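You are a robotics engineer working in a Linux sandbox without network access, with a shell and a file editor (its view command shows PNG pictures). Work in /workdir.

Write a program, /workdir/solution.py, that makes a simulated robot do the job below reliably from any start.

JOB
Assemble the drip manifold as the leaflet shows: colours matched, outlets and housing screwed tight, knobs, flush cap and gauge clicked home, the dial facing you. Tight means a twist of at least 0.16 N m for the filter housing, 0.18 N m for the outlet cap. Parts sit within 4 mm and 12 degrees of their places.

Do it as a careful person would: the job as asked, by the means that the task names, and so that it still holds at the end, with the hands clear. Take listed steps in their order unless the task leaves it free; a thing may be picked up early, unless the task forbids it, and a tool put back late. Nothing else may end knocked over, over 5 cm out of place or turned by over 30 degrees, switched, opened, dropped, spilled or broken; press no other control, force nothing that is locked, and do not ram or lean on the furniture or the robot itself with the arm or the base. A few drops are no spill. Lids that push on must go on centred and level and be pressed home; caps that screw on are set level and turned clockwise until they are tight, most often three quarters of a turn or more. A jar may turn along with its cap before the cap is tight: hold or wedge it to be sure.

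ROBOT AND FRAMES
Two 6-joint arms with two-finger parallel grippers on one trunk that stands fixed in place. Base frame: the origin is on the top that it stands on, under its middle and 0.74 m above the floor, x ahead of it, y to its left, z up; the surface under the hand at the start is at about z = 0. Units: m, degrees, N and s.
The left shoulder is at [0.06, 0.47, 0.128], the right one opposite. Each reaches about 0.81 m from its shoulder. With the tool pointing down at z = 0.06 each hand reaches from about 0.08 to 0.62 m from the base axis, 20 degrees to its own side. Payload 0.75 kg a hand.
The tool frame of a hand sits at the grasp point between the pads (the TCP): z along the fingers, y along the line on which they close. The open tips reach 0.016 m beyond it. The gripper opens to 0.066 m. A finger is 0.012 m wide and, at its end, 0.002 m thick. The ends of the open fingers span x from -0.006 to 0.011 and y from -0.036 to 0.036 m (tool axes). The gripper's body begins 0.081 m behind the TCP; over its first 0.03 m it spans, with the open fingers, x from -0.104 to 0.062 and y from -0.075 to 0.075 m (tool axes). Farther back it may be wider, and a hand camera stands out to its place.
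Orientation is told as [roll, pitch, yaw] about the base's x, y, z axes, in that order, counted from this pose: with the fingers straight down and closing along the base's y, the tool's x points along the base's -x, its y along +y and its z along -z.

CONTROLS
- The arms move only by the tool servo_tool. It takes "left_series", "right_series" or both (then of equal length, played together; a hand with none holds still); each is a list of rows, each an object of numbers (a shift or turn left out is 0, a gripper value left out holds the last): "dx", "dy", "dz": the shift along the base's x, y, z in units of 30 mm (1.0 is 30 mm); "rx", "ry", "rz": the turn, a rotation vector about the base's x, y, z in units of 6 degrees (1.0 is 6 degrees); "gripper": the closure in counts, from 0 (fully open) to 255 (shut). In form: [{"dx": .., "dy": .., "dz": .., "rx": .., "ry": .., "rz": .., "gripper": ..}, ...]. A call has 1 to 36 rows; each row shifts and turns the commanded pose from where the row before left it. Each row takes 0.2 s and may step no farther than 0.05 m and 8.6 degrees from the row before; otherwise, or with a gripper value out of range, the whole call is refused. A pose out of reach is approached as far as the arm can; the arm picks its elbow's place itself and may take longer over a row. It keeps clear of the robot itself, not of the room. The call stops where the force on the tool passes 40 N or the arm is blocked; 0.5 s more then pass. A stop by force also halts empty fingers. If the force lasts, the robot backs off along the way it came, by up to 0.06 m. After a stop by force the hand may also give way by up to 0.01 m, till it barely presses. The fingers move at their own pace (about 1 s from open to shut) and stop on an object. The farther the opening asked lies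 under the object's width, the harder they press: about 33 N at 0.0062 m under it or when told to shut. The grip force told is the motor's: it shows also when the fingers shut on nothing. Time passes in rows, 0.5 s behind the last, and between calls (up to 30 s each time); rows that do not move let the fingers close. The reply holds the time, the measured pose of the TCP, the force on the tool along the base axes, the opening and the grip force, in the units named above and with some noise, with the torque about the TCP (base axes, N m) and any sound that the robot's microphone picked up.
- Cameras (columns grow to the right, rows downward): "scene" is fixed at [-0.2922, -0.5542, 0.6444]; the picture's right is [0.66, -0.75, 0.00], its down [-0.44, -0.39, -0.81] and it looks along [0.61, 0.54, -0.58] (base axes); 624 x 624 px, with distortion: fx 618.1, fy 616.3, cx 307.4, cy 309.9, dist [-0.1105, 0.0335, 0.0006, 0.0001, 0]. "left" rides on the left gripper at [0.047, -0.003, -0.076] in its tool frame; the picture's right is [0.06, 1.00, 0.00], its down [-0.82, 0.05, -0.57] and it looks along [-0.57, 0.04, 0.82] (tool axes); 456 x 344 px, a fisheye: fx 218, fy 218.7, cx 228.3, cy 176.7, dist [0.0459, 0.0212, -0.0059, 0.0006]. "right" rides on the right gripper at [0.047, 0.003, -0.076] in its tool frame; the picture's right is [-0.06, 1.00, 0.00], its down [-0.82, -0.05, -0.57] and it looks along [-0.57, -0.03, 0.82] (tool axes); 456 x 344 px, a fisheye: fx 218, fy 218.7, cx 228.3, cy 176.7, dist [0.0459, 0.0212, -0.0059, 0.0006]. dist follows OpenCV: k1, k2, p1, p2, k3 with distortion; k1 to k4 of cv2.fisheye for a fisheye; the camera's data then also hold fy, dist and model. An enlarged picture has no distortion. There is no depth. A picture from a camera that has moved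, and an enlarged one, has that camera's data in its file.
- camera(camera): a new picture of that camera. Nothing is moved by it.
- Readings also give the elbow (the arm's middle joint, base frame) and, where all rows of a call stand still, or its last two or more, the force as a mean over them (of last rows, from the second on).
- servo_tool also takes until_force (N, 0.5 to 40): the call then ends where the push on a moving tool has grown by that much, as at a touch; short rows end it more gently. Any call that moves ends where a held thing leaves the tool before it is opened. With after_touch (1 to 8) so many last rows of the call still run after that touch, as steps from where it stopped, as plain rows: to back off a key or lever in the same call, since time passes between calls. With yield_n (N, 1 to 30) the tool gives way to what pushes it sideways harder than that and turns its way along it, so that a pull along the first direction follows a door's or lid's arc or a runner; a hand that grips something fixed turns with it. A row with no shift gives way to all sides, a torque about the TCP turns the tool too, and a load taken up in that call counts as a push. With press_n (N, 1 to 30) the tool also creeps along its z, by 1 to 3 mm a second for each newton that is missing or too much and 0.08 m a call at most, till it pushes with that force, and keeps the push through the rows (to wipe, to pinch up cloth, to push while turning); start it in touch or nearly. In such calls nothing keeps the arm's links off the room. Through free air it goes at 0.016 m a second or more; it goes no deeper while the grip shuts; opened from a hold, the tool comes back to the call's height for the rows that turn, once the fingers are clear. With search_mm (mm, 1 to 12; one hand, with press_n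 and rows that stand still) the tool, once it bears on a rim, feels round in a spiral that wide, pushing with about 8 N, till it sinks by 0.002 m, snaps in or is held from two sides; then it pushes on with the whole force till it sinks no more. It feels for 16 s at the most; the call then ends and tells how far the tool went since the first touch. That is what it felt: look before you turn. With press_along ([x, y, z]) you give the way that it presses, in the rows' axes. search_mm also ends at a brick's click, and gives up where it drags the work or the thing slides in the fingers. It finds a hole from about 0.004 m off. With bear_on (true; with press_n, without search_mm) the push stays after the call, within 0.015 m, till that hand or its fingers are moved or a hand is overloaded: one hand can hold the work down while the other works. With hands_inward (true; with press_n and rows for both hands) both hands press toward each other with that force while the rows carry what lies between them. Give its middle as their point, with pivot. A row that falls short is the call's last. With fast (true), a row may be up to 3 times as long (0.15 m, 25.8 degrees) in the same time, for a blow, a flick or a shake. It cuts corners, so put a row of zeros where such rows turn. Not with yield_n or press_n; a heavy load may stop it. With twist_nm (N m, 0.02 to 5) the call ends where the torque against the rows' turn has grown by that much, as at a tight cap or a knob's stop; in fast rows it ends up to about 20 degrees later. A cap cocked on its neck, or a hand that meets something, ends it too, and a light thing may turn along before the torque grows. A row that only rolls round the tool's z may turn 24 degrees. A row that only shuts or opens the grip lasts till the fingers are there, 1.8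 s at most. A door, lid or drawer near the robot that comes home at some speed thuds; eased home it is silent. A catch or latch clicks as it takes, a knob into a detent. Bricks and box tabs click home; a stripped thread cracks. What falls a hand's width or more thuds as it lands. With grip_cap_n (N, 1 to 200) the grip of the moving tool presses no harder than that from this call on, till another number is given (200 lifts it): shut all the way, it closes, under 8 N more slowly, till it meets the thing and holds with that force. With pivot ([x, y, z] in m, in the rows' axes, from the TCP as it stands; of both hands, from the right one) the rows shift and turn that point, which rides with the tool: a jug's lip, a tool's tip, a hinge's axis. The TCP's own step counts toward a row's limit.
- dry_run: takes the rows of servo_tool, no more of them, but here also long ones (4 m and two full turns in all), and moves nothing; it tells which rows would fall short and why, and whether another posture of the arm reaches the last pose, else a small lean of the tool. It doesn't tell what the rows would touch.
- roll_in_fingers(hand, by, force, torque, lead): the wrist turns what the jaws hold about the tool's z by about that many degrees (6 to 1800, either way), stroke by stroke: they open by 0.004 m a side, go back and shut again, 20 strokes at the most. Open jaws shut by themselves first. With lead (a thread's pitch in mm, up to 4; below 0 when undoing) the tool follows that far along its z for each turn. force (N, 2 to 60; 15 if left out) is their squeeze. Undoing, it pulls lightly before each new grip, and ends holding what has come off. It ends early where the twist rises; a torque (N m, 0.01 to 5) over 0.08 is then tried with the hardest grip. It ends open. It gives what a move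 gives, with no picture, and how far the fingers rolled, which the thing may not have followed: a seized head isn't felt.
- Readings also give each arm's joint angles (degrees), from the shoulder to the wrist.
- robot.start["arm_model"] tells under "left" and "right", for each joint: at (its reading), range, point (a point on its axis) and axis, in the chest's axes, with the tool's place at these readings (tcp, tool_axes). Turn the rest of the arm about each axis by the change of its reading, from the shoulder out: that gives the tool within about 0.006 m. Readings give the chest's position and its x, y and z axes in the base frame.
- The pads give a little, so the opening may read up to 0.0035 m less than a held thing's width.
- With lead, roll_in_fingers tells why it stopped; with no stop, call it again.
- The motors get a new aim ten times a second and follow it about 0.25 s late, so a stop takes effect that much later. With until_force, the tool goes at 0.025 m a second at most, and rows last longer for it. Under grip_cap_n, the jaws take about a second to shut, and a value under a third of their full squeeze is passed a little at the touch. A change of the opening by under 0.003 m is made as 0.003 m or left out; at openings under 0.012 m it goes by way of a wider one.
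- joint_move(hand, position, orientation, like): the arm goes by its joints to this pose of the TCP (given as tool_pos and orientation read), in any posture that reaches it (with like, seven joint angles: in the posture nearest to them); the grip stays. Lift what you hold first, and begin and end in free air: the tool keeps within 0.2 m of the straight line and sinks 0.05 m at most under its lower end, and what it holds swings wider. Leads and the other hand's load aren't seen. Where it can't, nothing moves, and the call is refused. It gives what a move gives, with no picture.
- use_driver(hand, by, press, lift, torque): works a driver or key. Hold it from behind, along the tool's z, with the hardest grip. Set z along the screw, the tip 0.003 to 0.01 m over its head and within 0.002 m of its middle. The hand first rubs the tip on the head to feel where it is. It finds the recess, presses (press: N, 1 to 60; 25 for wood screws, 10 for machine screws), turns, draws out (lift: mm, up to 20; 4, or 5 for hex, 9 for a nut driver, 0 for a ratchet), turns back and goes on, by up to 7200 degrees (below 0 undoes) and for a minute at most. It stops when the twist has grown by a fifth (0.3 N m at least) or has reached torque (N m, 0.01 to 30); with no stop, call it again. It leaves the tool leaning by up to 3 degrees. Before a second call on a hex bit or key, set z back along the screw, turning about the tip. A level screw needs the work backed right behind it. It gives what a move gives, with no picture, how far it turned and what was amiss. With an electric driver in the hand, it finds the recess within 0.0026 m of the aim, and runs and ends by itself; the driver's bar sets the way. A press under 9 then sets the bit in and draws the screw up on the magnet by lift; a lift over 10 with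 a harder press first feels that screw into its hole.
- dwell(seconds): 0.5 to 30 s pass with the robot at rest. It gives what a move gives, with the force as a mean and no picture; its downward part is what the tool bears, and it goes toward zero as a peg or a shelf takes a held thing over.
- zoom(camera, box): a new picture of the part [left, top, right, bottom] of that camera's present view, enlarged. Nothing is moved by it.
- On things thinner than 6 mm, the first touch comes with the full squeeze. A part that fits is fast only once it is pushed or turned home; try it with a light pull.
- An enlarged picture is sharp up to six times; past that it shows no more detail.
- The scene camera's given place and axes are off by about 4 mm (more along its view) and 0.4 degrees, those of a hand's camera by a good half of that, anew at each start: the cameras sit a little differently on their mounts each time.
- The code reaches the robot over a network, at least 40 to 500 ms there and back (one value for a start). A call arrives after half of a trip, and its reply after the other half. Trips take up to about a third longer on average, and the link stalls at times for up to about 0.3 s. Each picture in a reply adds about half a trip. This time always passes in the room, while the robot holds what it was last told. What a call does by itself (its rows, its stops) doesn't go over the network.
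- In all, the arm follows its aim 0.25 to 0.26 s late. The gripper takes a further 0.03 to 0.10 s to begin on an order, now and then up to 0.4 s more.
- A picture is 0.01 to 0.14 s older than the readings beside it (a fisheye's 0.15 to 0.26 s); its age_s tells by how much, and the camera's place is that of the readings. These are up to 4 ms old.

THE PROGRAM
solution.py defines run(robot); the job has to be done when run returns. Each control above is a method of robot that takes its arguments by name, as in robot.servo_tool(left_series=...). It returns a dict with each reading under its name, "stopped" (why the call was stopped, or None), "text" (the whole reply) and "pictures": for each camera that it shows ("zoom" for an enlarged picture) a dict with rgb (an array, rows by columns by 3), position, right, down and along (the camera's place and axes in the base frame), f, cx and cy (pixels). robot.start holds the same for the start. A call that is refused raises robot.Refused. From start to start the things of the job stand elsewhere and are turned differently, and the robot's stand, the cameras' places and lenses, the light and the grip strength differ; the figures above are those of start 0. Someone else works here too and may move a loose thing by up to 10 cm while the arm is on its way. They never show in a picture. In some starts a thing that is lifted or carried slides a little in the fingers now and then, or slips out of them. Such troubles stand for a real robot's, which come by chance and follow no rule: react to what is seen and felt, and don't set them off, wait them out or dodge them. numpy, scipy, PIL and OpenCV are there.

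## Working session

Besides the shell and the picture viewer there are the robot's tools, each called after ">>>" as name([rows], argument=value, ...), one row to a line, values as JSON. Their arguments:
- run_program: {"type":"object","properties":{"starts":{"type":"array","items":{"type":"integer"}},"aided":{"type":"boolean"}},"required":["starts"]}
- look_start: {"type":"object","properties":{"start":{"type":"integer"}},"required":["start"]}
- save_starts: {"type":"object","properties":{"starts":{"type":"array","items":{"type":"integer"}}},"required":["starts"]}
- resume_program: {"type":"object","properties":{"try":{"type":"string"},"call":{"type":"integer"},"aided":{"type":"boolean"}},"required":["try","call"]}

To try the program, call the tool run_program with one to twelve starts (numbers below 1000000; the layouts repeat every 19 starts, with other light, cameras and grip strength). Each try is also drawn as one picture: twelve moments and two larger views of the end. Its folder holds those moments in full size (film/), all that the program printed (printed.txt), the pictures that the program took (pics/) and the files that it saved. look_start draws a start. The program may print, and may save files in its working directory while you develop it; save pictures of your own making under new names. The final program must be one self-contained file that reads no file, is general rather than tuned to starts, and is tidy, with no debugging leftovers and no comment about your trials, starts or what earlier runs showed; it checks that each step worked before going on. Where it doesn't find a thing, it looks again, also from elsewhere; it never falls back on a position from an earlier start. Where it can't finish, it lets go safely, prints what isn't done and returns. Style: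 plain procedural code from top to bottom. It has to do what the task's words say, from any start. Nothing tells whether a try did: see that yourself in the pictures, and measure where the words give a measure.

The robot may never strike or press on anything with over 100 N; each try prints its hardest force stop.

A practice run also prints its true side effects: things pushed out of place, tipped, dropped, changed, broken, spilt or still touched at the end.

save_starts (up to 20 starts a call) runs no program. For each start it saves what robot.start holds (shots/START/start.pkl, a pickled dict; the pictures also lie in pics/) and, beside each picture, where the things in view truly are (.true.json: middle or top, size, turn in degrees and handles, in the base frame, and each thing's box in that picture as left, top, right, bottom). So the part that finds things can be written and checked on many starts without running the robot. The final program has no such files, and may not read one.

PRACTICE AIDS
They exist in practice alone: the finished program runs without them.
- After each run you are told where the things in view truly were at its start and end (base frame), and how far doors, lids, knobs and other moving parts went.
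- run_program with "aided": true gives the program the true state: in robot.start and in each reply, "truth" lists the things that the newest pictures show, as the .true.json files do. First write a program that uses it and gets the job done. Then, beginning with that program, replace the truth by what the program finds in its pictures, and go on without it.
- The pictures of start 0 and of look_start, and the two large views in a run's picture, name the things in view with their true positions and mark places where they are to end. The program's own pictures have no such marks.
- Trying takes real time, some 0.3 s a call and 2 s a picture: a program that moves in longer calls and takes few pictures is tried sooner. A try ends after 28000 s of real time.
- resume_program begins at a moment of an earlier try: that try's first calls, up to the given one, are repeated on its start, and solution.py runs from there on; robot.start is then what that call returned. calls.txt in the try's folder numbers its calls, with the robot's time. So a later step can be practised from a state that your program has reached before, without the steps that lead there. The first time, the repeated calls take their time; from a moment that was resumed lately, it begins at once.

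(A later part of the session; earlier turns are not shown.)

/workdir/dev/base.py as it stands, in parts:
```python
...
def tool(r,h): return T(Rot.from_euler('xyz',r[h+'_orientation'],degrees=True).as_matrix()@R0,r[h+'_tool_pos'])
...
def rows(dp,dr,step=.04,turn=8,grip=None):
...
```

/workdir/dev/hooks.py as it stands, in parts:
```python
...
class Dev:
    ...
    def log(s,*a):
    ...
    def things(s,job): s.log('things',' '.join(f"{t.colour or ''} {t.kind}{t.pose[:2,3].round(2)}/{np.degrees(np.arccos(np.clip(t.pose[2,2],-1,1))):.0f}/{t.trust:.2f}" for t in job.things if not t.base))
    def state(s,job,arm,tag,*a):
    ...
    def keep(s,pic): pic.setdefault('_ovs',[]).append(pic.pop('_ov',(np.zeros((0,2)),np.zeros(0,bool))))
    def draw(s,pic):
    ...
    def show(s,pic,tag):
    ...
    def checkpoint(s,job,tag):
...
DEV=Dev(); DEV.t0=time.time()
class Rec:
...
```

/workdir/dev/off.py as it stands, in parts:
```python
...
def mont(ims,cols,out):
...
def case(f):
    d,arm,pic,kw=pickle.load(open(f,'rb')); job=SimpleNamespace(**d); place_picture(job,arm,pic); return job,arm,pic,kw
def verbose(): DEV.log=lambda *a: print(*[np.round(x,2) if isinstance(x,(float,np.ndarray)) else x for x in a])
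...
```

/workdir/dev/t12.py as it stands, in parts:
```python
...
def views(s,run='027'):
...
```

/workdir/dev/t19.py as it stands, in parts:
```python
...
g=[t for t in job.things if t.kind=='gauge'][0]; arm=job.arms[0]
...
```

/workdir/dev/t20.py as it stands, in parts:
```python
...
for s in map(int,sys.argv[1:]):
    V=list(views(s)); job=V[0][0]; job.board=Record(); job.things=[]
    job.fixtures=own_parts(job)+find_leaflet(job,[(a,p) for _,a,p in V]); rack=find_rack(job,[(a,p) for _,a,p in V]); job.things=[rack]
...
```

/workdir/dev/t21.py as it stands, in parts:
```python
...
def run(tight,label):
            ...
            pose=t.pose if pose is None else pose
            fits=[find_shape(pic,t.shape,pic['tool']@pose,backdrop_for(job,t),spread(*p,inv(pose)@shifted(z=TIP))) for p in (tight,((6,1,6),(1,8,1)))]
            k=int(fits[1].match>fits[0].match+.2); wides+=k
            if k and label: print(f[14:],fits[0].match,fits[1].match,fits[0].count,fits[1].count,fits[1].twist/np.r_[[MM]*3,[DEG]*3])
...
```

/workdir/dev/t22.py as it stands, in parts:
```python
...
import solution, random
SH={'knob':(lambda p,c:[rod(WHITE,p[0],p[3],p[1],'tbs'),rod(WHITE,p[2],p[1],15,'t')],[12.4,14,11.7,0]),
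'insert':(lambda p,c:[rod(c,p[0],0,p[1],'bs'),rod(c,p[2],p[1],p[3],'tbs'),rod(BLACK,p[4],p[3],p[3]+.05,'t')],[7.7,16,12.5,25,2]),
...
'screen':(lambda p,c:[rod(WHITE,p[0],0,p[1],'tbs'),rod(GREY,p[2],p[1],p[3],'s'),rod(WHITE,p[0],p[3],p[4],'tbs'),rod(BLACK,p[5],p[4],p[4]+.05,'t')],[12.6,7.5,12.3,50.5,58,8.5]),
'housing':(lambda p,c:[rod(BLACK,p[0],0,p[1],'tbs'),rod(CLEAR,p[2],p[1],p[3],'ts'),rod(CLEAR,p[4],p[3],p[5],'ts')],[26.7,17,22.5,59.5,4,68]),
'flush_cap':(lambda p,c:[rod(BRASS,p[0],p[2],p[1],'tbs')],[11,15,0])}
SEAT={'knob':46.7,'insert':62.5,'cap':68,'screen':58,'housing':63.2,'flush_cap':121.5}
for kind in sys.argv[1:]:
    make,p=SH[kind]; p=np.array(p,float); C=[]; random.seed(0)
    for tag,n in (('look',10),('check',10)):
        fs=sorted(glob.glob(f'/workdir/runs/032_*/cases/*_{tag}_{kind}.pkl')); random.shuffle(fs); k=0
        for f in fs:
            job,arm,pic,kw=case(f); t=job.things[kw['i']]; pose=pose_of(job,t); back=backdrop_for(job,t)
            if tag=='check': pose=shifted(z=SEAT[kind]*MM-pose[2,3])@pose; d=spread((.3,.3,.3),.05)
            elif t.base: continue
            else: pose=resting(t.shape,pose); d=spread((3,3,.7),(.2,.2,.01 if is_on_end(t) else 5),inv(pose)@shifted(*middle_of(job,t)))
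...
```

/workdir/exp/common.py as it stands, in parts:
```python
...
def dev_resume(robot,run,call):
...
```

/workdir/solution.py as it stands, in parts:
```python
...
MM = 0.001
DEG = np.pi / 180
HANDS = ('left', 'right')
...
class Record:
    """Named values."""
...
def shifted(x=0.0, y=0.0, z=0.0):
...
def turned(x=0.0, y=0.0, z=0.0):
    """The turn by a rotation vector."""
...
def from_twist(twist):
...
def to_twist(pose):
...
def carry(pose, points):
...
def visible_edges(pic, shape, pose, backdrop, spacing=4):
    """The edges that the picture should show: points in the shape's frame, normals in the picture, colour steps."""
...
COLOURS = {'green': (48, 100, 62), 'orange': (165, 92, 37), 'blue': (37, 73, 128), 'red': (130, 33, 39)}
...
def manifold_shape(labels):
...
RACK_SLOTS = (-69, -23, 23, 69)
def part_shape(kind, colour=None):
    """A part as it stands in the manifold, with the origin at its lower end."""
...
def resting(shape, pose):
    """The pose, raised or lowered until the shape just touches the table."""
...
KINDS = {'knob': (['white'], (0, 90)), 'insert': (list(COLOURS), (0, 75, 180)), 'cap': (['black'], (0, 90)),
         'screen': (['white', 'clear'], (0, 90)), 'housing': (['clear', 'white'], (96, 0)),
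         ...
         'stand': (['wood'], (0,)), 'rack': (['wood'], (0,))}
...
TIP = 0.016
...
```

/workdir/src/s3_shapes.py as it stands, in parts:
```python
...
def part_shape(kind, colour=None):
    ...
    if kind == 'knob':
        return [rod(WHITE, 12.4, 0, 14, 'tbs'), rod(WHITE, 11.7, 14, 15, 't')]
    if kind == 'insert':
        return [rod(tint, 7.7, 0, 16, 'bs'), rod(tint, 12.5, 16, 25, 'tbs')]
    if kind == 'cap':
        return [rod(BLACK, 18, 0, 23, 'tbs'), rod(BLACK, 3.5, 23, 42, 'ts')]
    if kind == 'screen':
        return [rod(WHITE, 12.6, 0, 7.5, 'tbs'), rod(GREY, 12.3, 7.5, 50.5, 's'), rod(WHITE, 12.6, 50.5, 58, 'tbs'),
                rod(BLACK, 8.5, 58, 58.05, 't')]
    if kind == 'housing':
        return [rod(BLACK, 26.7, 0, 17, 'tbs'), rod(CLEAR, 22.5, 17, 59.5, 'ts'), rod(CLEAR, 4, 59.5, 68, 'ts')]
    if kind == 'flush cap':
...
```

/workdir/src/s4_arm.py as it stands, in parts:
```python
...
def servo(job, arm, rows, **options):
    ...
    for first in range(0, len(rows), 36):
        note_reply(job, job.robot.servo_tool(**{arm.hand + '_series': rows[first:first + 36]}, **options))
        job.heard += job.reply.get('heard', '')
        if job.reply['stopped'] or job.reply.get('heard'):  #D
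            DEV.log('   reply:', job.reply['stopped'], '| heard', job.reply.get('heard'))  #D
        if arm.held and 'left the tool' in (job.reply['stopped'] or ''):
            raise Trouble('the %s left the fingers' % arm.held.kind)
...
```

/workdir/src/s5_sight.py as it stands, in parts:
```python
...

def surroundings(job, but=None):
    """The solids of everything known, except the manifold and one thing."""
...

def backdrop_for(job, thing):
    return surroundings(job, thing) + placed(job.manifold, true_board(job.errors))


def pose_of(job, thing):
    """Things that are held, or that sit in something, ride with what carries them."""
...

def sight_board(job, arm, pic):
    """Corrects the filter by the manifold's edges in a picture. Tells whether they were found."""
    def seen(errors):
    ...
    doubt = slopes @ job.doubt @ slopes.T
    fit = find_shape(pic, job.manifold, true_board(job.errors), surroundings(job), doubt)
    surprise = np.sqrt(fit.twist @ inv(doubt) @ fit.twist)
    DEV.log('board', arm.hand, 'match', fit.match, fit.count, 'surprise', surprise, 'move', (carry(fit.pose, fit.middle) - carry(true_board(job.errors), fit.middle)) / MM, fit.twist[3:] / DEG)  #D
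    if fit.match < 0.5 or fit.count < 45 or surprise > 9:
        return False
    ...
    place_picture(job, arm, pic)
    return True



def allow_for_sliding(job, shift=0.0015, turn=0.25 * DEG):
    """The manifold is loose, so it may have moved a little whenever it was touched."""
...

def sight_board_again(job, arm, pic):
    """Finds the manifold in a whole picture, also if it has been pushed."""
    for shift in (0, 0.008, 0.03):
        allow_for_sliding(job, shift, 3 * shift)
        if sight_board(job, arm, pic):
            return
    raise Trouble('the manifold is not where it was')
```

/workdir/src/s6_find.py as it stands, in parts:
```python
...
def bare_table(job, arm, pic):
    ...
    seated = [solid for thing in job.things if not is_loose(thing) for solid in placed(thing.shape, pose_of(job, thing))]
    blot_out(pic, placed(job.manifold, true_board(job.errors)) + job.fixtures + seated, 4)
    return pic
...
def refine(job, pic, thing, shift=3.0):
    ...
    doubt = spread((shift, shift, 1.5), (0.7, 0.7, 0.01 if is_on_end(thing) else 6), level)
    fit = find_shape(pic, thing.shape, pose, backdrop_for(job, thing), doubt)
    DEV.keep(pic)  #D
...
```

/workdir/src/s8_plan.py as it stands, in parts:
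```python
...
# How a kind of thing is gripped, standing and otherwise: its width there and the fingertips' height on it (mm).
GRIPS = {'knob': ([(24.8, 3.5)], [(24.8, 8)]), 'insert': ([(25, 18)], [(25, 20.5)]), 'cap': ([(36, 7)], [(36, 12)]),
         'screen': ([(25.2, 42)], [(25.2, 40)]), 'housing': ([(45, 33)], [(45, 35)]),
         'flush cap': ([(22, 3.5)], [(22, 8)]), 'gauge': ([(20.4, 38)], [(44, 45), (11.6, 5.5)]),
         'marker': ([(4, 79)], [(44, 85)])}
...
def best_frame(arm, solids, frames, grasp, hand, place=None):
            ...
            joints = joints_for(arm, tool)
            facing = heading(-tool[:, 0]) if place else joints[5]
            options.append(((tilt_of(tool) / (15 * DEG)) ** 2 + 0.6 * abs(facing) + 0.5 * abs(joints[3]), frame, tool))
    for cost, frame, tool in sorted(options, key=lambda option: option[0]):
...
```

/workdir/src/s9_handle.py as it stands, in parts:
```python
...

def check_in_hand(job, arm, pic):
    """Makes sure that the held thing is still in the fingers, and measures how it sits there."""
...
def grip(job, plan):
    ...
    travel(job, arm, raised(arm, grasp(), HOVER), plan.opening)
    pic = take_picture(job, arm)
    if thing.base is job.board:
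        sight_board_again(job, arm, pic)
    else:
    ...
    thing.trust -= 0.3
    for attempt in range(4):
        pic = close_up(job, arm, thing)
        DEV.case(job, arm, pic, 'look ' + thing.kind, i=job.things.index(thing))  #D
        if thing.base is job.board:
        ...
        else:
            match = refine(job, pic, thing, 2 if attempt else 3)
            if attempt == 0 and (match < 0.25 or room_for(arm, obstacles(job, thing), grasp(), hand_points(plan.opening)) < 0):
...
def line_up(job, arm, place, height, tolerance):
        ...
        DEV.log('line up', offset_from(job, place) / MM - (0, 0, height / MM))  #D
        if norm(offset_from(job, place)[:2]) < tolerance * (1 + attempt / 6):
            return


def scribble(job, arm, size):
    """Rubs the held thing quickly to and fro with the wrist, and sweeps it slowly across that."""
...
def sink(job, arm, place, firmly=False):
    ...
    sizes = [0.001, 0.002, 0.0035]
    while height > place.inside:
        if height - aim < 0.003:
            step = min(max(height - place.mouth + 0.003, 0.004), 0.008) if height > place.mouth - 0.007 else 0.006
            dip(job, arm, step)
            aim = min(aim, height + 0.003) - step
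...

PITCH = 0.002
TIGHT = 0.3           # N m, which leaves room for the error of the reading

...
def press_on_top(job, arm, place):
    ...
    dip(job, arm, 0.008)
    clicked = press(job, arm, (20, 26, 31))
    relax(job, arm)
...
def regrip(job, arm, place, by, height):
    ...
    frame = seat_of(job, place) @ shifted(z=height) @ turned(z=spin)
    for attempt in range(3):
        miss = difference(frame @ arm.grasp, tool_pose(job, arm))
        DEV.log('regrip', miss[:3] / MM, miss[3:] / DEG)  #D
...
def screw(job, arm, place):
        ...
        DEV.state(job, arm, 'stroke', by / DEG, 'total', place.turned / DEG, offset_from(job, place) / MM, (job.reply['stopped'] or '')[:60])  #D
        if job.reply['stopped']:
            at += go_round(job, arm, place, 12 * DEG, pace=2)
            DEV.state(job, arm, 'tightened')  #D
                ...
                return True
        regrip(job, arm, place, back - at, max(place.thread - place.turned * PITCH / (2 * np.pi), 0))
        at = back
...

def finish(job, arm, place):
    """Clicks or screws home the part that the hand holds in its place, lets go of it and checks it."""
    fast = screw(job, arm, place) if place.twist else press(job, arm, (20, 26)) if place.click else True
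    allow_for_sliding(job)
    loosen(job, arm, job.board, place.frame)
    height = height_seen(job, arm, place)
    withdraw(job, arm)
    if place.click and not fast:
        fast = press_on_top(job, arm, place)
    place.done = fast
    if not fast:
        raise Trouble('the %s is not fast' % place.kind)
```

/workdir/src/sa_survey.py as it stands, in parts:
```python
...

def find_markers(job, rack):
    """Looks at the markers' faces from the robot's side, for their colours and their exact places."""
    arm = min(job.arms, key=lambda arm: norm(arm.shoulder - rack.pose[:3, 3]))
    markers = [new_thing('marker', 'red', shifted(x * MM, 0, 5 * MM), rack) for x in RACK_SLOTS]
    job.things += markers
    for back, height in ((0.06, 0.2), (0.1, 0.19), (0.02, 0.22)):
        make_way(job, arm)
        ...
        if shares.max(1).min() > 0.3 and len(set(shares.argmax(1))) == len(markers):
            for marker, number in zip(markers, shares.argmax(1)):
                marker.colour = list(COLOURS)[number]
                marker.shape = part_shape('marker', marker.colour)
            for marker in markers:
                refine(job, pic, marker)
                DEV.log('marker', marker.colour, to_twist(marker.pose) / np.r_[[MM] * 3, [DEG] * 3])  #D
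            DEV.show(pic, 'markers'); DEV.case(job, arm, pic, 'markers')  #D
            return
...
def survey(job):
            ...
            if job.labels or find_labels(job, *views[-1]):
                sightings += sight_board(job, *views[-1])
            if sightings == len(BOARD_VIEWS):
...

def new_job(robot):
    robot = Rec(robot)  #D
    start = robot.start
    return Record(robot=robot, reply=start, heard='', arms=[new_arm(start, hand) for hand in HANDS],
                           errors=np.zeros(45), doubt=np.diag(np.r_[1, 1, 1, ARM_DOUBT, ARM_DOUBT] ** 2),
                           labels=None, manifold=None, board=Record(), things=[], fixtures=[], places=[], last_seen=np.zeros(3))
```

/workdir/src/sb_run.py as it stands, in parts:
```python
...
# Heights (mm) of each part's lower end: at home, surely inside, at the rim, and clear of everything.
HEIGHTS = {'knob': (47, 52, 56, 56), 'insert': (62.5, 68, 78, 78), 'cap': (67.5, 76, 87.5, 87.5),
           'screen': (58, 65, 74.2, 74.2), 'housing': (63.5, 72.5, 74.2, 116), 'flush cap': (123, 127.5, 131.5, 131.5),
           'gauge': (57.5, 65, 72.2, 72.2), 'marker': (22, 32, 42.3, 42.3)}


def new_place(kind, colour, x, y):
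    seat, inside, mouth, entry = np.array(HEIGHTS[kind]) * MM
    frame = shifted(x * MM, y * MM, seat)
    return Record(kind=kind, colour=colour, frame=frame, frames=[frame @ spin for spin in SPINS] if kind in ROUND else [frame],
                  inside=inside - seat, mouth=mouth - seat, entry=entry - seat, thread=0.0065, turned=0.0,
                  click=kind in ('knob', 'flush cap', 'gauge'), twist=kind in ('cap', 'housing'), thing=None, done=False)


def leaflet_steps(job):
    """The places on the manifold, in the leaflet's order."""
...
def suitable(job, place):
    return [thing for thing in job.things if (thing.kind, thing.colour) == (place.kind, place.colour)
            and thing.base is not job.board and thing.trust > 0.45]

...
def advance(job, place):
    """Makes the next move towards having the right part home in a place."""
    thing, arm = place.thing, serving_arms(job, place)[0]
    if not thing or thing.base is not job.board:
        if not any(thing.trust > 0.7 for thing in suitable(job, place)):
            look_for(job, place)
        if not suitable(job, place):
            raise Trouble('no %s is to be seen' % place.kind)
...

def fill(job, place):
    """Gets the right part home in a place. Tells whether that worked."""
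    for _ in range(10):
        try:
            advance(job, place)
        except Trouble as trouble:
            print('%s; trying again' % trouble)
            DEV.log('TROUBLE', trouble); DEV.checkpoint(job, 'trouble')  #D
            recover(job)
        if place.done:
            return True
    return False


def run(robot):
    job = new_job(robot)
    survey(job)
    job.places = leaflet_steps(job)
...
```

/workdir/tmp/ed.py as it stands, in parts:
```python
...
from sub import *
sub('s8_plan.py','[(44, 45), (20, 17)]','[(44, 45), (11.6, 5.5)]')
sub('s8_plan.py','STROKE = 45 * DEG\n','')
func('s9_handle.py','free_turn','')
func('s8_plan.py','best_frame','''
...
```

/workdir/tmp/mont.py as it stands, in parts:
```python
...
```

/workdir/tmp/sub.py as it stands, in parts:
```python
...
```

```bash
cd /workdir/dev; python - <<'E'
s=open('t22.py').read()
s=s.replace("[rod(WHITE,p[0],p[3],p[1],'tbs'),rod(WHITE,p[2],p[1],15,'t')],[12.4,14,11.7,0]","[rod(WHITE,p[0],p[2],p[1],'tbs')],[12.4,15,0]").replace("'housing':63.2","'housing':62.4").replace("[26.7,17,22.5,59.5,4,68]","[26.7,18,23,59.5,4.9,69.5]")
open('t22.py','w').write(s)
E
(timeout 550 python t22.py knob flush_cap > /tmp/a.txt 2>&1 & timeout 550 python t22.py housing > /tmp/b.txt 2>&1; wait); cat /tmp/a.txt /tmp/b.txt; cd ../runs/032_start2; awk '/STEP 14/,0' dev.txt | grep -v ' board ' | cut -c1-150;  python /workdir/tmp/mont.py /workdir/tmp/a.png 3 450 ../032_start0/ov/0652* ../032_start0/ov/0661* $(ls ov/*check_flush*) ../032_start0/ov/0707* ../032_start0/ov/0715* ../032_start0/ov/0728*
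```

```text
knob 20 [12.4 15.   0. ] 0.548
   -> [11.8 15.  -1.5] 0.611
flush_cap 11 [11. 15.  0.] 0.69
   -> [11. 14. -4.] 0.774
housing 13 [26.7 18.  23.  59.5  4.9 69.5] 0.738
   -> [26.95 18.   23.25 59.25  4.9  69.  ] 0.766
#687 CHECKPOINT STEP 14 flush cap t 2497 cpu 45
#687 TAKE None flush cap left [0.1  0.32 0.  ] cost 10.04 tilts 0.00 0.00 room 2.50 t 1515.70
#690 look 0.71 miss [  1.65  -3.66 -58.81] [-0.84 -0.36 -0.04]
#692 look 0.72 miss [ 1.01 -2.51 -1.63] [-0.62 -0.19  0.17]
#694 look 0.71 miss [ 0.51 -0.95  0.13] [-0.33  0.01 -0.36]
#695 shut t 1530.90 F [ 0.42 -0.15  9.52] T [0.37 0.09 0.04] open 20.60 32.70
#697 in hand [-1.32  0.21  0.67 -0.16 -0.37  0.15] match 0.83 63
#699 CHECKPOINT over flush cap t 2525 cpu 46
#701 in hand [-1.48  0.13  1.41 -0.16 -0.77  0.16] match 0.96 50
#701 line up [-2.15  2.15  3.43]
#702 line up [ 1.27 -1.17  6.24]
#703 line up [-0.32  0.7   4.06]
#704 dip [-0.35  1.16  6.01] aim 5.50 t 1548.60 F [-1.8  1.   4.7] T [0.17 0.29 0.01] open 20.60 33.10
#705 dip [0.26 0.97 5.01] aim 1.50 t 1549.80 F [-3.4  3.6  5.3] T [0.15 0.29 0.07] open 20.60 33.20
#706 scribbled [ 1.01  1.08 -1.92] t 1557.10 F [-3.4  1.8 -0.7] T [0.19 0.14 0.  ] open 20.60 33.10
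#707    reply: None | heard snap
#707 sunk [ 1.55  0.58 -3.9 ] t 1558.60 F [-11.5  10.7   2.7] T [-0.47 -0.28  0.07] open 20.60 32.80
#708 pressed 20  t 1561.70 F [ 5.32 -4.99 25.53] T [0.25 0.61 0.04] open 20.60 32.90
#709 pressed 26  t 1564.90 F [ 7.52 -7.12 32.75] T [0.28 0.59 0.06] open 20.60 33.10
#712 check 0.93 82 [ 0.48  0.08 -2.28 -0.08  0.29  0.  ]
#718 pressed 20  t 1580.70 F [ 4.77 -5.37 25.26] T [0.52 0.6  0.04] open 5.80 2.30
#719 pressed 26  t 1583.90 F [ 4.1  -5.1  32.85] T [0.56 0.77 0.01] open 5.80 2.40
#719 REFUSED servo_tool 31 is not a number from 1 to 30
```

View /workdir/tmp/a.png

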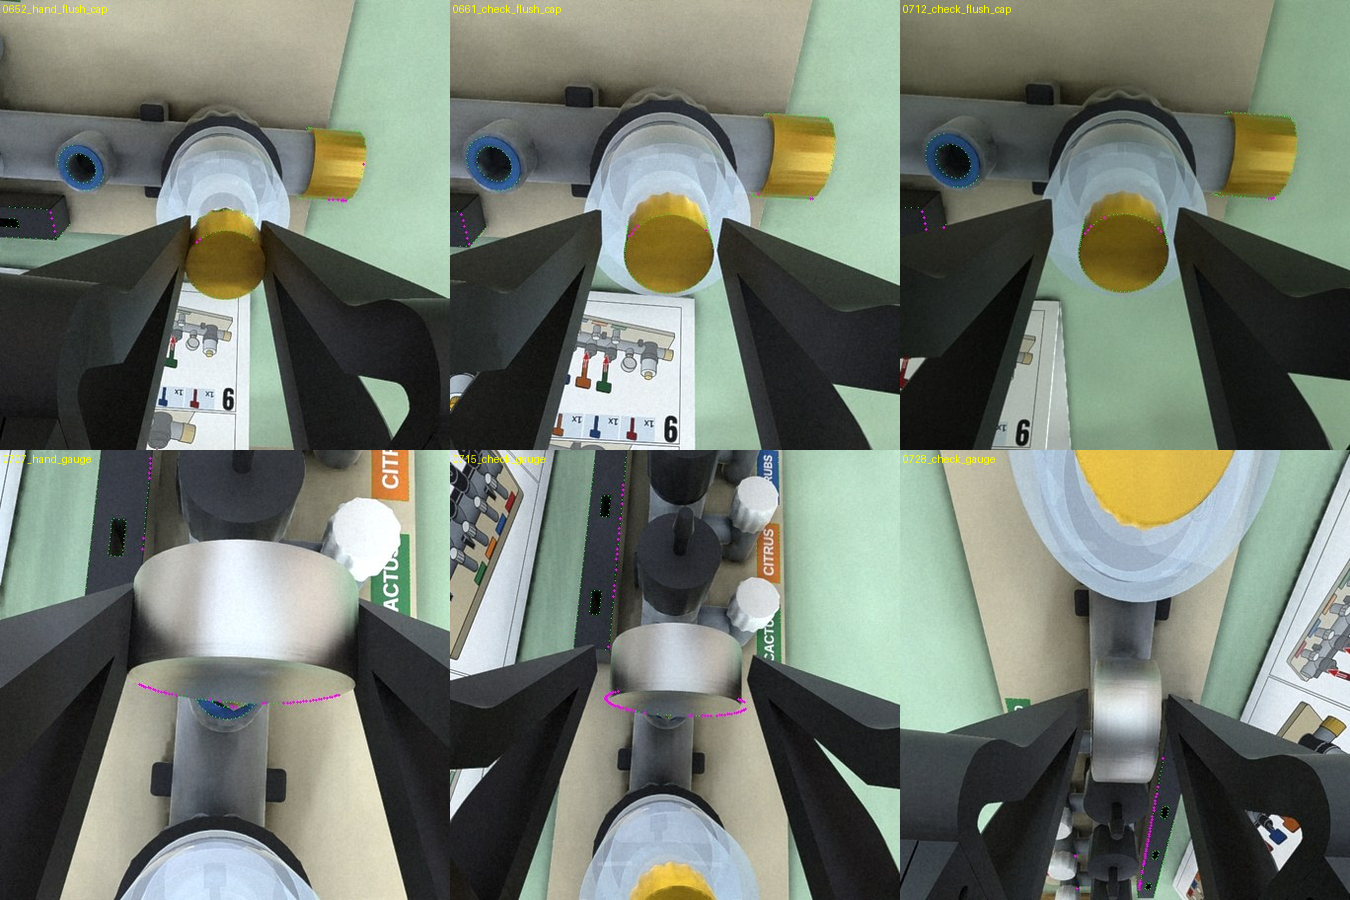

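```bash
cd /workdir; for s in 0 4; do awk '/STEP/{printf "\n%s %s:",$4,$5} / board /{if($5<0.75||$6<70||$8>2.5) printf " %s %s/%s/%s",$1,$5,$6,$8}' runs/032_start$s/dev.txt | cut -c1-330; done; echo; grep -E '^#(855|857|865|879|881|890) board' runs/032_start4/dev.txt
```

```text
0 knob:
1 knob:
2 knob:
3 knob:
4 insert: #158 0.68/96/1.38
5 insert: #174 0.71/114/1.50 #185 0.48/35/0.38
6 insert:
7 insert:
8 cap: #268 0.70/45/1.06
9 cap: #345 0.76/44/0.57
10 cap: #405 0.75/47/0.32 #415 0.73/200/0.50 #424 0.73/205/0.60 #441 0.73/193/0.53 #455 0.69/171/1.20
11 cap: #485 1.00/23/0.49 #496 0.70/133/0.38 #505 0.68/126/1.37 #513 0.70/129/0.49 #521 0.69/131/1.05 #529 0.67/119/0.88
12 screen:
13 housing: #605 1.00/36/0.34 #614 1.00/39/0.59 #622 1.00/23/0.60 #631 1.00/42/0.17 #637 1.00/60/0.42
14 flush:
15 gauge: #721 0.97/34/0.30 #728 0.71/95/0.79
16 marker: #740 0.57/34/0.72 #740 0.23/20/2.05 #740 0.22/13/0.89

0 knob:
1 knob:
2 knob:
3 knob:
4 insert:
5 insert: #175 0.70/126/1.32 #183 0.64/69/0.47
6 insert:
7 insert:
8 cap: #330 0.76/62/0.80
9 cap: #344 0.51/26/1.92 #348 0.56/22/1.60
10 cap: #432 0.74/53/0.68 #460 0.74/210/2.28 #475 0.73/182/4.28
11 cap: #490 0.80/40/0.91 #502 0.66/121/0.95 #510 0.59/105/2.04 #519 0.67/118/0.80 #529 0.70/129/0.47
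12 screen:
13 housing: #571 0.76/63/0.53 #573 1.00/22/0.22 #618 1.00/57/0.87 #627 1.00/52/0.49 #635 1.00/63/1.72
14 flush: #655 0.83/101/2.75
15 gauge: #692 0.92/122/3.35 #702 0.89/67/1.57 #704 1.00/16/0.75 #706 0.93/13/0.44
16 marker: #725 0.52/26/0.29 #725 0.81/21/0.61 #725 0.23/11/1.02 #759 0.89/50/0.62 #781 0.86/31/0.11 #787 0.87/34/0.44 #793 0.67/20/0.05 #865 0.97/67/0.46
17 marker: #890 0.68/101/0.82
18 marker: #898 1.00/23/0.31 #900 1.00/61/0.41 #904 0.89/16/0.23 #929 0.90/69/0.51 #933 0.95/52/0.42 #937 0.81/29/0.17 #939 0.89/39/0.28 #941 0.53/16/0.07 #943 0.76/38/0.12 #945 1.00/20/0.45 #956 0.72/29/0.36 #958 1.00/60/0.20 #962 0.89/16/0.18 #991 0.91/51/0.30 #995 0.81/26/0.12 #997 0.88/36/0.26 #999 0.55/17/0.06 #1001 0.72/36

#855 board left match 0.97 70 surprise 0.50 move [ 0.33  0.14 -0.22] [ 0.03 -0.04 -0.01]
#857 board left match 0.80 82 surprise 1.36 move [-0.61 -0.56 -0.11] [-0.02 -0.01  0.02]
#865 board left match 0.97 67 surprise 0.46 move [-0.6  -0.32  0.15] [-0.01  0.    0.08]
#879 board right match 0.78 79 surprise 0.46 move [ 0.12  0.02 -0.26] [-0.01 -0.04 -0.01]
#881 board right match 0.78 83 surprise 0.76 move [-0.04  0.07  0.24] [ 0.   -0.    0.14]
#890 board right match 0.68 101 surprise 0.82 move [0.01 0.67 0.39] [-0.01  0.04  0.13]
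```

```bash
cd /workdir; python - <<'E'
import sys; sys.path.insert(0,'/workdir/tmp')
from sub import *
# shapes
sub('s3_shapes.py',"[rod(tint, 7.7, 0, 16, 'bs'), rod(tint, 12.5, 16, 25, 'tbs')]","[rod(tint, 7.4, 0, 16.3, 'bs'), rod(tint, 12.5, 16.3, 24.2, 'tbs')]")
sub('s3_shapes.py',"rod(BLACK, 3.5, 23, 42, 'ts')","rod(BLACK, 3, 23, 42, 'ts')")
sub('s3_shapes.py',"[rod(WHITE, 12.6, 0, 7.5, 'tbs'), rod(GREY, 12.3, 7.5, 50.5, 's'), rod(WHITE, 12.6, 50.5, 58, 'tbs'),","[rod(WHITE, 13, 0, 8.5, 'tbs'), rod(GREY, 12.8, 8.5, 50, 's'), rod(WHITE, 13, 50, 58, 'tbs'),")
sub('s3_shapes.py',"[rod(BLACK, 26.7, 0, 17, 'tbs'), rod(CLEAR, 22.5, 17, 59.5, 'ts'), rod(CLEAR, 4, 59.5, 68, 'ts')]","[rod(BLACK, 27, 0, 18, 'tbs'), rod(CLEAR, 23.1, 18, 59.3, 'ts'), rod(CLEAR, 4.9, 59.3, 69, 'ts')]")
sub('s8_plan.py',"'screen': ([(25.2, 42)], [(25.2, 40)]), 'housing': ([(45, 33)], [(45, 35)]),","'screen': ([(26, 42)], [(26, 40)]), 'housing': ([(46.2, 33)], [(46.2, 35)]),")
sub('s8_plan.py',"(11.6, 5.5)","(20, 12.5)")
sub('s8_plan.py',"""            facing = heading(-tool[:, 0]) if place else joints[5]
""","""            facing = place.view * angle_between(tool[:3, 0] * (1, 1, 0), place.camera) if place else 0.6 * joints[5]
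""")
sub('s8_plan.py',"+ 0.6 * abs(facing) +","+ abs(facing) +")
E
cd dev; python - <<'E'
s=open('t22.py').read()
s=s.replace("[rod(WHITE,p[0],p[2],p[1],'tbs')],[12.4,15,0]","[rod(WHITE,p[0],0,5,'b'),rod(WHITE,p[3],5,13,'s'),rod(WHITE,p[2],13,p[1],'t')],[12.8,15,11.8,12.4]")
s=s.replace("(('look',10),('check',10))","(('look',8),('check',8),('hand',8))").replace("t=job.things[kw['i']];","t=arm.held or job.things[kw['i']];").replace("            elif t.base: continue","            elif tag=='hand':\n                t.pose=moved_to(inv(arm.grasp),t.pose[:3,3]); pose=pose_of(job,t); d=spread((2,1,2),.3)\n            elif t.base: continue").replace("'flush_cap':121.5","'flush_cap':121").replace("[rod(BRASS,p[0],p[2],p[1],'tbs')],[11,15,0]","[rod(BRASS,p[0],0,5,'b'),rod(BRASS,p[3],5,13,'s'),rod(BRASS,p[2],13,p[1],'t')],[11,15,11,11]")
open('t22.py','w').write(s)
E
(timeout 550 python t22.py knob  > /tmp/a.txt 2>&1 & timeout 550 python t22.py flush_cap > /tmp/b.txt 2>&1; wait); cat /tmp/a.txt /tmp/b.txt
```

```text
knob 24 [12.8 15.  11.8 12.4] 0.643
   -> [12.8 15.  11.8 13. ] 0.684
flush_cap 17 [11. 15. 11. 11.] 0.763
   -> [10.7  15.   11.   10.85] 0.782
```

```bash
cd /workdir; python - <<'E'
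import sys; sys.path.insert(0,'/workdir/tmp')
from sub import *
sub('s3_shapes.py',"[rod(WHITE, 12.4, 0, 14, 'tbs'), rod(WHITE, 11.7, 14, 15, 't')]","[rod(WHITE, 12.9, 0, 13.5, 'bs'), rod(WHITE, 11.8, 13.5, 15, 't')]")
sub('s8_plan.py',"'knob': ([(24.8, 3.5)], [(24.8, 8)])","'knob': ([(25.8, 3.5)], [(25.8, 8)])")

# ---- sight
func('s5_sight.py','surroundings','''def whole_shape(job, thing):
    """A thing's solids, with those of whatever sits in it."""
    return thing.shape + [solid for part in job.things if part.base is thing for solid in placed(part.shape, part.pose)]


def backdrop_for(job, but):
    """The solids of everything known, except one thing and whatever sits in it."""
    others = [thing for thing in job.things + [job.board] if but not in (thing, thing.base)]
    return GROUND + [solid for thing in others for solid in placed(thing.shape, pose_of(job, thing))]
''')
s=open('src/s5_sight.py').read()
s=s.replace('''def backdrop_for(job, thing):
    return surroundings(job, thing) + placed(job.manifold, true_board(job.errors))


''','')
open('src/s5_sight.py','w').write(s)
sub('s5_sight.py','def sight_board(job, arm, pic):','def sight_board(job, arm, pic, least=22):')
sub('s5_sight.py','Tells whether they were found."""','Tells whether enough of them were found."""')
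sub('s5_sight.py','find_shape(pic, job.manifold, true_board(job.errors), surroundings(job), doubt)','find_shape(pic, whole_shape(job, job.board), true_board(job.errors), backdrop_for(job, job.board), doubt)')
sub('s5_sight.py','if fit.match < 0.5 or fit.count < 45 or surprise > 9:','if fit.match < 0.45 or fit.count < least or surprise > min(fit.count / 5, 9):')
sub('s5_sight.py','''    return True



def allow''','''    return True


def allow''')
func('s5_sight.py','sight_board_again','''def sight_board_again(job, arm, pic):
    """Finds the manifold in a whole picture, also if it has been pushed."""
    for shift in (0, 0.008, 0.03):
        allow_for_sliding(job, shift, 3 * shift)
        if sight_board(job, arm, pic, 45 if shift else 22):
            return
    job.lost = True
    raise Trouble('the manifold is not where it was')
''')
sub('s6_find.py','blot_out(pic, placed(job.manifold, true_board(job.errors)) + job.fixtures + seated, 4)','blot_out(pic, placed(job.board.shape, true_board(job.errors)) + job.fixtures + seated, 4)')
sub('s6_find.py','fit = find_shape(pic, thing.shape, pose, backdrop_for(job, thing), doubt)','fit = find_shape(pic, whole_shape(job, thing), pose, backdrop_for(job, thing), doubt)')
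sub('s7_move.py','placed(job.manifold, true_board(job.errors))','placed(job.board.shape, true_board(job.errors))')
E
grep -n 'job.manifold' src/*.py dev/t1[2-9].py dev/t2*.py | cut -c1-150; cat dev/t12.py | head -14
```

```text
src/sa_survey.py:38:    job.manifold = manifold_shape(job.labels)
from off import *
def views(s,run='027'):
    cp=SimpleNamespace(**pickle.load(open(glob.glob(f'/workdir/runs/{run}_start{s}/cp/*.pkl')[0],'rb')))
    for f in sorted(glob.glob(f'/workdir/runs/{run}_start{s}/cases/*view.pkl')):
        d,arm,pic,kw=pickle.load(open(f,'rb')); arm=cp.arms[HANDS.index(arm.hand)]; cp.reply=d['reply']; place_picture(cp,arm,pic); yield cp,arm,pic
if __name__=='__main__':
    ims=[]
    for s in (0,12):
        V=list(views(s))
        for k in (1,3,4,6,8,13): ims.append(DEV.draw(V[k][2]))
    mont(ims,4,'/workdir/tmp/a.png')
```

```bash
cd /workdir; python - <<'E'
import sys; sys.path.insert(0,'/workdir/tmp')
from sub import *
sub('s5_sight.py','''    """Finds the manifold in a whole picture, also if it has been pushed."""
''','''    """Finds the manifold in a whole picture, also if it has been pushed, unless the fingers hide nearly all of it."""
    if len(visible_edges(pic, job.board.shape, true_board(job.errors), backdrop_for(job, job.board)).points) < 50:
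        return
''')
sub('sa_survey.py','job.manifold = manifold_shape(job.labels)','job.board.shape = manifold_shape(job.labels)')
sub('sa_survey.py','sightings += sight_board(job, *views[-1])','sightings += sight_board(job, *views[-1], 45)')
func('sa_survey.py','new_job','''def new_job(robot):
    robot = Rec(robot)  #D
    return Record(robot=robot, reply=robot.start, heard='', arms=[new_arm(robot.start, hand) for hand in HANDS],
                  errors=np.zeros(45), doubt=np.diag(np.r_[1, 1, 1, ARM_DOUBT, ARM_DOUBT] ** 2), labels=None,
                  board=Record(shape=[], base=None), lost=False, things=[], fixtures=[], places=[], last_seen=np.zeros(3))
''')
sub('sa_survey.py','''def find_markers(job, rack):''','''def follow_rack(job, arm, pic, rack):
    """The rack is light and gets dragged along, so it is sought anew whenever a hand comes to it."""
    if climb(job, [bare_table(job, arm, pic)], rack, (2, 1, 0.5)) < 0.55:
        rack.pose = (find_rack(job, [(arm, pic)]) or rack).pose


def find_markers(job, rack):''')
sub('sa_survey.py','''    markers = [new_thing('marker', 'red', shifted(x * MM, 0, 5 * MM), rack) for x in RACK_SLOTS]
    job.things += markers
''','''    markers = [new_thing('marker', 'red', shifted(x * MM, 0, 5 * MM), rack) for x in RACK_SLOTS]
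''')
sub('sa_survey.py','''        pic = take_picture(job, arm)
        climb(job, [bare_table(job, arm, pic)], rack, (2, 1, 0.5))
''','''        follow_rack(job, arm, take_picture(job, arm), rack)
''')
sub('sa_survey.py','''            for marker, number in zip(markers, shares.argmax(1)):
                marker.colour = list(COLOURS)[number]
                marker.shape = part_shape('marker', marker.colour)
            for marker in markers:
                refine(job, pic, marker)
                DEV.log('marker', marker.colour, to_twist(marker.pose) / np.r_[[MM] * 3, [DEG] * 3])  #D
''','''            job.things += [new_thing('marker', list(COLOURS)[number], marker.pose, rack)
                           for marker, number in zip(markers, shares.argmax(1))]
            refine(job, pic, rack)
            DEV.log('rack', rack.pose[:3, 3] / MM, heading(rack.pose[:, 0]) / DEG)  #D
''')

# ---- handling
func('s9_handle.py','check_in_hand','''def holds(job, arm):
    return job.reply[arm.hand + '_opening'] > max(arm.width - 0.009, 0.0005)


def check_in_hand(job, arm, pic):
    """Makes sure that the held thing is still in the fingers, and measures how it sits there."""
    def fitted(shifts, turns):
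        doubt = spread(shifts, turns, inv(thing.pose) @ shifted(z=TIP))
        return find_shape(pic, thing.shape, pic['tool'] @ thing.pose, backdrop_for(job, thing), doubt)

    thing = arm.held
    if not holds(job, arm):
        raise Trouble('the %s has left the fingers' % thing.kind)
    fit = fitted((2, 0.7, 2), (0.3, 0.3 if thing.kind in ROUND else 2, 0.3))
    if fit.match < 0.4:
        slid = fitted((6, 1, 6), (1, 8, 1))
        DEV.log('slid?', fit.match, slid.match, slid.count)  #D
        fit = slid if slid.match > 0.6 and slid.count > 25 else fit
    DEV.case(job, arm, pic, 'hand ' + thing.kind); DEV.keep(pic); DEV.show(pic, 'hand ' + thing.kind)  #D
    if fit.match > 0.3:
        thing.pose = thing.pose @ from_twist(fit.twist)
    DEV.log('in hand', to_twist(thing.pose @ arm.grasp) / np.r_[[MM] * 3, [DEG] * 3], 'match', fit.match, fit.count)  #D
''')
sub('s9_handle.py','''        sight_board_again(job, arm, pic)
    else:
        scan(job, arm, pic)
''','''        sight_board_again(job, arm, pic)
    elif thing.base:
        follow_rack(job, arm, pic, thing.base)
    else:
        scan(job, arm, pic)
''')
sub('s9_handle.py','match = refine(job, pic, thing, 2 if attempt else 3)','match = refine(job, pic, thing.base or thing, 2 if attempt else 3)')
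sub('s9_handle.py','''        pic = close_up(job, arm, thing)
        DEV.case(job, arm, pic, 'look''','''        pic = close_up(job, arm, thing, 0.05 if thing.base else 0.025)
        DEV.case(job, arm, pic, 'look''')
sub('s9_handle.py','''        if norm(offset_from(job, place)[:2]) < tolerance * (1 + attempt / 6):
            return
''','''        if norm(offset_from(job, place)[:2]) < tolerance * (1 + attempt / 6):
            return
    if norm(offset_from(job, place)[:2]) > 0.004:
        raise Trouble('the %s cannot be brought over its place' % place.kind)
''')
sub('s9_handle.py','    while height > place.inside:\n','    while height > place.inside and not has_clicked(job):\n')
sub('s9_handle.py','''    if height - aim < 0.003:
        dip(job, arm, 0.005)
''','''    if height - aim < 0.003 and not place.click:
        dip(job, arm, 0.005)
''')
sub('s9_handle.py','''    pic = take_picture(job, arm)
    sight_board_again(job, arm, pic)
    DEV.show(pic, 'base')''','''    job.heard, place.turned = '', 0.0
    pic = take_picture(job, arm)
    sight_board_again(job, arm, pic)
    DEV.show(pic, 'base')''')
sub('s9_handle.py','for attempt in range(4):\n        if place.entry','for attempt in range(3):\n        if place.entry')
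func('s9_handle.py','press','''def has_clicked(job):
    return 'snap' in job.heard or 'click' in job.heard


def press(job, arm, forces):
    """Presses straight down, ever harder, till something clicks. Tells whether it did."""
    for force in forces:
        if not has_clicked(job):
            servo(job, arm, STILL * 12, press_n=force, press_along=DOWN)
            DEV.state(job, arm, 'pressed', force, job.heard)  #D
    return has_clicked(job)
''')
sub('s9_handle.py','(20, 26, 31)','(20, 26, 30)')
sub('s9_handle.py','''        if job.reply['stopped']:
            at +=''','''        if job.reply['stopped'] and place.turned < 1.5 * 360 * DEG:      # too early to be tight, so it is cocked
            by = go_round(job, arm, place, back - at, PITCH)
            at, place.turned = at + by, place.turned + by
            continue
        if job.reply['stopped']:
            at +=''')
func('s9_handle.py','finish','''def finish(job, arm, place):
    """Clicks or screws home the part that the hand holds in its place, lets go of it and checks it."""
    fast = screw(job, arm, place) if place.twist else press(job, arm, (20, 26)) if place.click else True
    allow_for_sliding(job)
    loosen(job, arm, job.board, place.frame)
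    height = height_seen(job, arm, place)
    withdraw(job, arm)
    if place.click and not fast and place.kind in ROUND and height is not None:
        fast = press_on_top(job, arm, place)
    if not (place.click or place.twist):
        height = height_seen(job, arm, place) if height is None or height > 0.004 else height
        fast = height is not None and height < 0.004
    place.done = fast
    if not fast:
        place.thing.pose = place.frame @ shifted(z=max(height or 0, 0))
        raise Trouble('the %s is not home' % place.kind)
''')

# ---- job
sub('sb_run.py',"""'cap': (67.5, 76, 87.5, 87.5),
           'screen': (58, 65, 74.2, 74.2), 'housing': (63.5, 72.5, 74.2, 116), 'flush cap': (123, 127.5, 131.5, 131.5),
           'gauge': (57.5, 65, 72.2, 72.2), 'marker': (22, 32, 42.3, 42.3)}""","""'cap': (68, 76, 86.7, 86.7),
           'screen': (58, 65, 74.2, 74.2), 'housing': (62.4, 71.5, 74.2, 116), 'flush cap': (121.5, 126, 131.4, 131.4),
           'gauge': (58.5, 65, 72.2, 72.2), 'marker': (17.5, 28, 42.3, 42.3)}""")
func('sb_run.py','new_place','''def new_place(kind, colour, x, y):
    """A place, with the side on which the hand's camera sees most of the manifold and how much that counts."""
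    seat, inside, mouth, entry = np.array(HEIGHTS[kind]) * MM
    frame = shifted(x * MM, y * MM, seat)
    frames, camera, view = ([frame @ spin for spin in SPINS], (-1, 0, 0), 0.6) if kind in ROUND else ([frame], (0, -1, 0), 2)
    return Record(kind=kind, colour=colour, frame=frame, frames=frames, camera=camera, view=view,
                  inside=inside - seat, mouth=mouth - seat, entry=entry - seat, turned=0.0,
                  click=kind in ('knob', 'flush cap', 'gauge'), twist=kind in ('cap', 'housing'), thing=None, done=False)
''')
sub('s9_handle.py','max(place.thread - place.turned * PITCH / (2 * np.pi), 0)','max(THREAD - place.turned * PITCH / (2 * np.pi), 0)')
sub('s9_handle.py','PITCH = 0.002\n','PITCH, THREAD = 0.002, 0.0062\n')
sub('sb_run.py','and thing.base is not job.board and thing.trust > 0.45]','and thing.base is not job.board and thing.trust > (-0.2 if thing.base else 0.45)]')
sub('sb_run.py','''    thing, arm = place.thing, serving_arms(job, place)[0]
    if not thing or thing.base is not job.board:
''','''    thing, arm = place.thing, serving_arms(job, place)[0]
    if thing in job.things and thing.base is job.board and thing.trust < 0.45:
        job.things.remove(thing)
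    if thing not in job.things or thing.base is not job.board:
''')
sub('sb_run.py','''        if not any(thing.trust > 0.7 for thing in suitable(job, place)):
            look_for(job, place)
''','''        if not any(thing.trust > (0.3 if thing.base else 0.65) for thing in suitable(job, place)):
            look_for(job, place)
''')
func('sb_run.py','recover','''def put_aside(job, arm):
    """Sets the held thing down on a free spot, in the first way of resting that its grasp allows."""
    thing, hand = arm.held, hand_points(min(arm.width + 0.011, 0.066))
    tilts = sorted(KINDS[thing.kind][1], key=lambda tilt: abs(np.cos(tilt * DEG) - pose_of(job, thing)[2, 2]))
    for tilt, spot in product(tilts + [0], free_spots(job, thing, arm)[:60:5]):
        rest = resting(thing.shape, turned(y=tilt * DEG))
        frame = best_frame(arm, obstacles(job), [spot @ spin @ rest for spin in SPINS], arm.grasp, hand)[1]
        if frame is not None:
            return set_down(job, arm, frame)
    raise Trouble('there is no room for the %s' % thing.kind)


def recover(job, place):
    """Empties the hands and takes them up. What has left the fingers is forgotten, to be looked for."""
    for arm in job.arms:
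        thing = arm.held
        if thing and not holds(job, arm):
            job.things.remove(thing)
            job.last_seen, thing.arm, arm.held = tool_pose(job, arm)[:3, 3], None, None
        elif thing and thing is place.thing and norm(offset_from(job, place)) < place.inside:
            loosen(job, arm, job.board, place.frame @ shifted(z=max(offset_from(job, place)[2], 0)))
        elif thing:
            relax(job, arm)
            withdraw(job, arm)
            put_aside(job, arm)
        if tool_pose(job, arm)[2, 3] < OVERHEAD + 0.02:
            set_grip(job, arm, max(job.reply[arm.hand + '_opening'], arm.width + 0.011))
            withdraw(job, arm)
    for view in BOARD_VIEWS + SPARE_VIEWS:
        if job.lost:
            pic = view_from(job, job.arms[0], *view)
            job.lost = not (sight_board(job, job.arms[0], pic, 45)
                            or find_labels(job, job.arms[0], pic) and sight_board(job, job.arms[0], pic, 45))
''')
func('sb_run.py','fill','''def fill(job, place):
    """Gets the right part home in a place. Tells whether that worked."""
    troubled = False
    for _ in range(12):
        try:
            if troubled:
                recover(job, place)
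            troubled = False
            advance(job, place)
        except Trouble as trouble:
            print('%s; trying again' % trouble)
            DEV.log('TROUBLE', trouble); DEV.checkpoint(job, 'trouble')  #D
            troubled = True
        if place.done:
            return True
    return False
''')
sub('s4_arm.py','''        note_reply(job, job.robot.servo_tool(**{arm.hand + '_series': rows[first:first + 36]}, **options))
''','''        try:
            note_reply(job, job.robot.servo_tool(**{arm.hand + '_series': rows[first:first + 36]}, **options))
        except job.robot.Refused as refusal:
            raise Trouble('a move was refused: %s' % refusal)
''')
E
cat >> exp/common.py <<'E'
def upgrade(job):
    if hasattr(job,'manifold'): job.board.shape=job.manifold; job.board.base=None; job.lost=False; del job.manifold
    for t in job.things: t.shape=part_shape(t.kind,t.colour)
    return job
def dev_go(robot,run,call):
    job=upgrade(dev_resume(robot,run,call)); new=leaflet_steps(job)
    for p,q in zip(job.places,new):
        q.done,q.thing,q.turned=p.done,p.thing,p.turned
        if p.thing and p.thing.base is job.board: q.frame=p.thing.pose=moved_to(p.frame,q.frame[:3,3])
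    job.places=new
    for t in job.things:
        if t.kind=='marker' and t.base and t.base.__dict__.get('kind')=='rack': t.pose=shifted(min(RACK_SLOTS,key=lambda x:abs(x*MM-t.pose[0,3]))*MM,0,.005)
    return job
E
python build.py dev solution.py exp/common.py; sed -i 's/job=SimpleNamespace(\*\*d); place_picture/job=upgrade(SimpleNamespace(**d)); place_picture/' dev/off.py; sed -i "s/cp\/\*.pkl')\[0\],'rb')))/cp\/*.pkl')[0],'rb'))); cp.board=Record(); cp.things=[]; upgrade(cp)/" dev/t12.py; sed -i 's/job.board=Record(); //' dev/t16.py dev/t19.py dev/t20.py
cd dev; cat > t23.py <<'E'
from off import *
import solution
ims=[]
for f in sorted(glob.glob('/workdir/runs/032_*/cases/*_hover_marker.pkl')):
    job,arm,pic,kw=case(f); rack=[t for t in job.things if t.kind=='rack'][0]; ms=[t for t in job.things if t.base is rack]
    if norm(pic['pose'][:2,3]-rack.pose[:2,3])>.2: continue
    for t in ms: t.pose=shifted(min(RACK_SLOTS,key=lambda x:abs(x*MM-t.pose[0,3]))*MM,0,.005)
    p0=rack.pose; v=climb(job,[bare_table(job,arm,pic)],new_thing('rack',None,p0),(2,1,.5)); follow_rack(job,arm,pic,rack); p1=rack.pose; e=job.errors
    n=int(f.split('/')[-1][:4]); g=glob.glob(f[:-21]+'%04d_look_marker.pkl'%(n+1))
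    if g:
        _,_,p2,_=case(g[0]); m=refine(job,p2,rack); ims.append(cv2.resize(DEV.draw(p2),(300,300)))
        print(f[18:36],round(v,2),p0[:2,3]*1e3,p1[:2,3]*1e3,rack.pose[:3,3]*1e3,round(heading(rack.pose[:,0])/DEG,1),round(m,2))
mont(ims,4,'/workdir/tmp/a.png')
import collections
R=collections.defaultdict(list)
for f in sorted(glob.glob('/workdir/runs/032_start[04]/cases/*_hand_*.pkl')):
    job,arm,pic,kw=case(f)
    if norm(pose_of(job,arm.held)[:2,3]-carry(true_board(job.errors),(0,-.03,0))[:2])>.2 or pose_of(job,arm.held)[2,3]>.15: continue
    d=spread(1.5,.3,shifted(0,-.03,.04)); a,b=[find_shape(pic,sh,true_board(job.errors),backdrop_for(job,job.board)+ex,d) for sh,ex in ((job.board.shape,placed(whole_shape(job,job.board)[len(job.board.shape):],true_board(job.errors))),(whole_shape(job,job.board),[]))]
    if a.count>10: R[arm.held.kind].append([a.match,a.count,b.match,b.count,*(abs(carry(a.pose,a.middle)-carry(b.pose,a.middle))/MM)])
for k,v in R.items(): print(k,len(v),np.mean(v,0),np.min(v,0)[:4],np.max(v,0)[4:])
E
python t23.py; sed -i 's/((6,1,6),(1,8,1)))\]/((6,1,6),(1,8,1)))]/; s/k=int(fits\[1\].match>fits\[0\].match+.2)/k=int(fits[0].match<.4 and fits[1].match>.6)/; s/^run(((1.5.*/run(((2,.7,2),.3),1)/' t21.py; python t21.py 032
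```

```text
start0/cases/0732_ 0.74 [ 333.26 -297.33] [ 325.26 -297.33] [ 339.26 -297.85   -0.49] 0.6 0.84
start4/cases/0717_ 0.89 [ 403.76 -368.8 ] [ 393.76 -368.8 ] [ 397.74 -370.08    0.24] -12.5 0.79
start4/cases/0869_ 0.95 [ 403.76 -368.8 ] [ 399.76 -370.8 ] [ 400.36 -370.43    1.41] -12.4 0.34
start4/cases/0893_ 0.82 [ 403.76 -368.8 ] [ 407.76 -372.8 ] [ 414.28 -372.46    1.82] -12.1 0.47
start4/cases/0948_ 0.83 [ 403.76 -368.8 ] [ 407.76 -370.8 ] [ 414.22 -371.91    1.61] -12.0 0.47
knob 9 [  0.82 237.44   0.81 258.56   0.01   0.04   0.1 ] [ 0.77 71.    0.76 71.  ] [0.03 0.07 0.18]
insert 9 [  0.78 143.     0.72 193.     0.06   0.07   0.14] [  0.65 102.     0.61 133.  ] [0.16 0.14 0.5 ]
cap 13 [  0.83  55.38   0.77 137.46   0.3    0.41   0.83] [ 0.66 17.    0.63 17.  ] [1.26 1.35 1.98]
screen 2 [  0.86 197.     0.86 197.     0.     0.     0.  ] [  0.83 181.     0.83 181.  ] [0. 0. 0.]
housing 5 [  0.97 103.2    0.97 103.2    0.     0.     0.  ] [ 0.95 77.    0.95 77.  ] [0. 0. 0.]
flush cap 2 [  0.88 105.5    0.84 186.5    0.12   0.01   0.24] [  0.86 105.     0.82 184.  ] [0.12 0.02 0.3 ]
gauge 2 [  0.97 136.5    0.67 261.     0.06   0.17   0.1 ] [  0.95 131.     0.64 253.  ] [0.09 0.2  0.16]
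marker 11 [ 0.97 48.45  0.94 80.73  0.03  0.07  0.08] [ 0.83 13.    0.71 13.  ] [0.16 0.44 0.37]
((2, 0.7, 2), 0.3) wide 0 knob [ 0.4 -0.3]±[0.4 0.4] | insert [-2.5 -0.6]±[2.3 1.1] | cap [ 0.2 -0.2]±[0.9 0.7] | screen [-0.5  0.8]±[0.2 0.2] | housing [-3.6 -0. ]±[3.2 0.1] | flush cap [1.6 0.5]±[0.2 0.1] | gauge [-0.7  0.5]±[0.8 0.1] | marker [3.  0.5]±[0.7 1.1]
```

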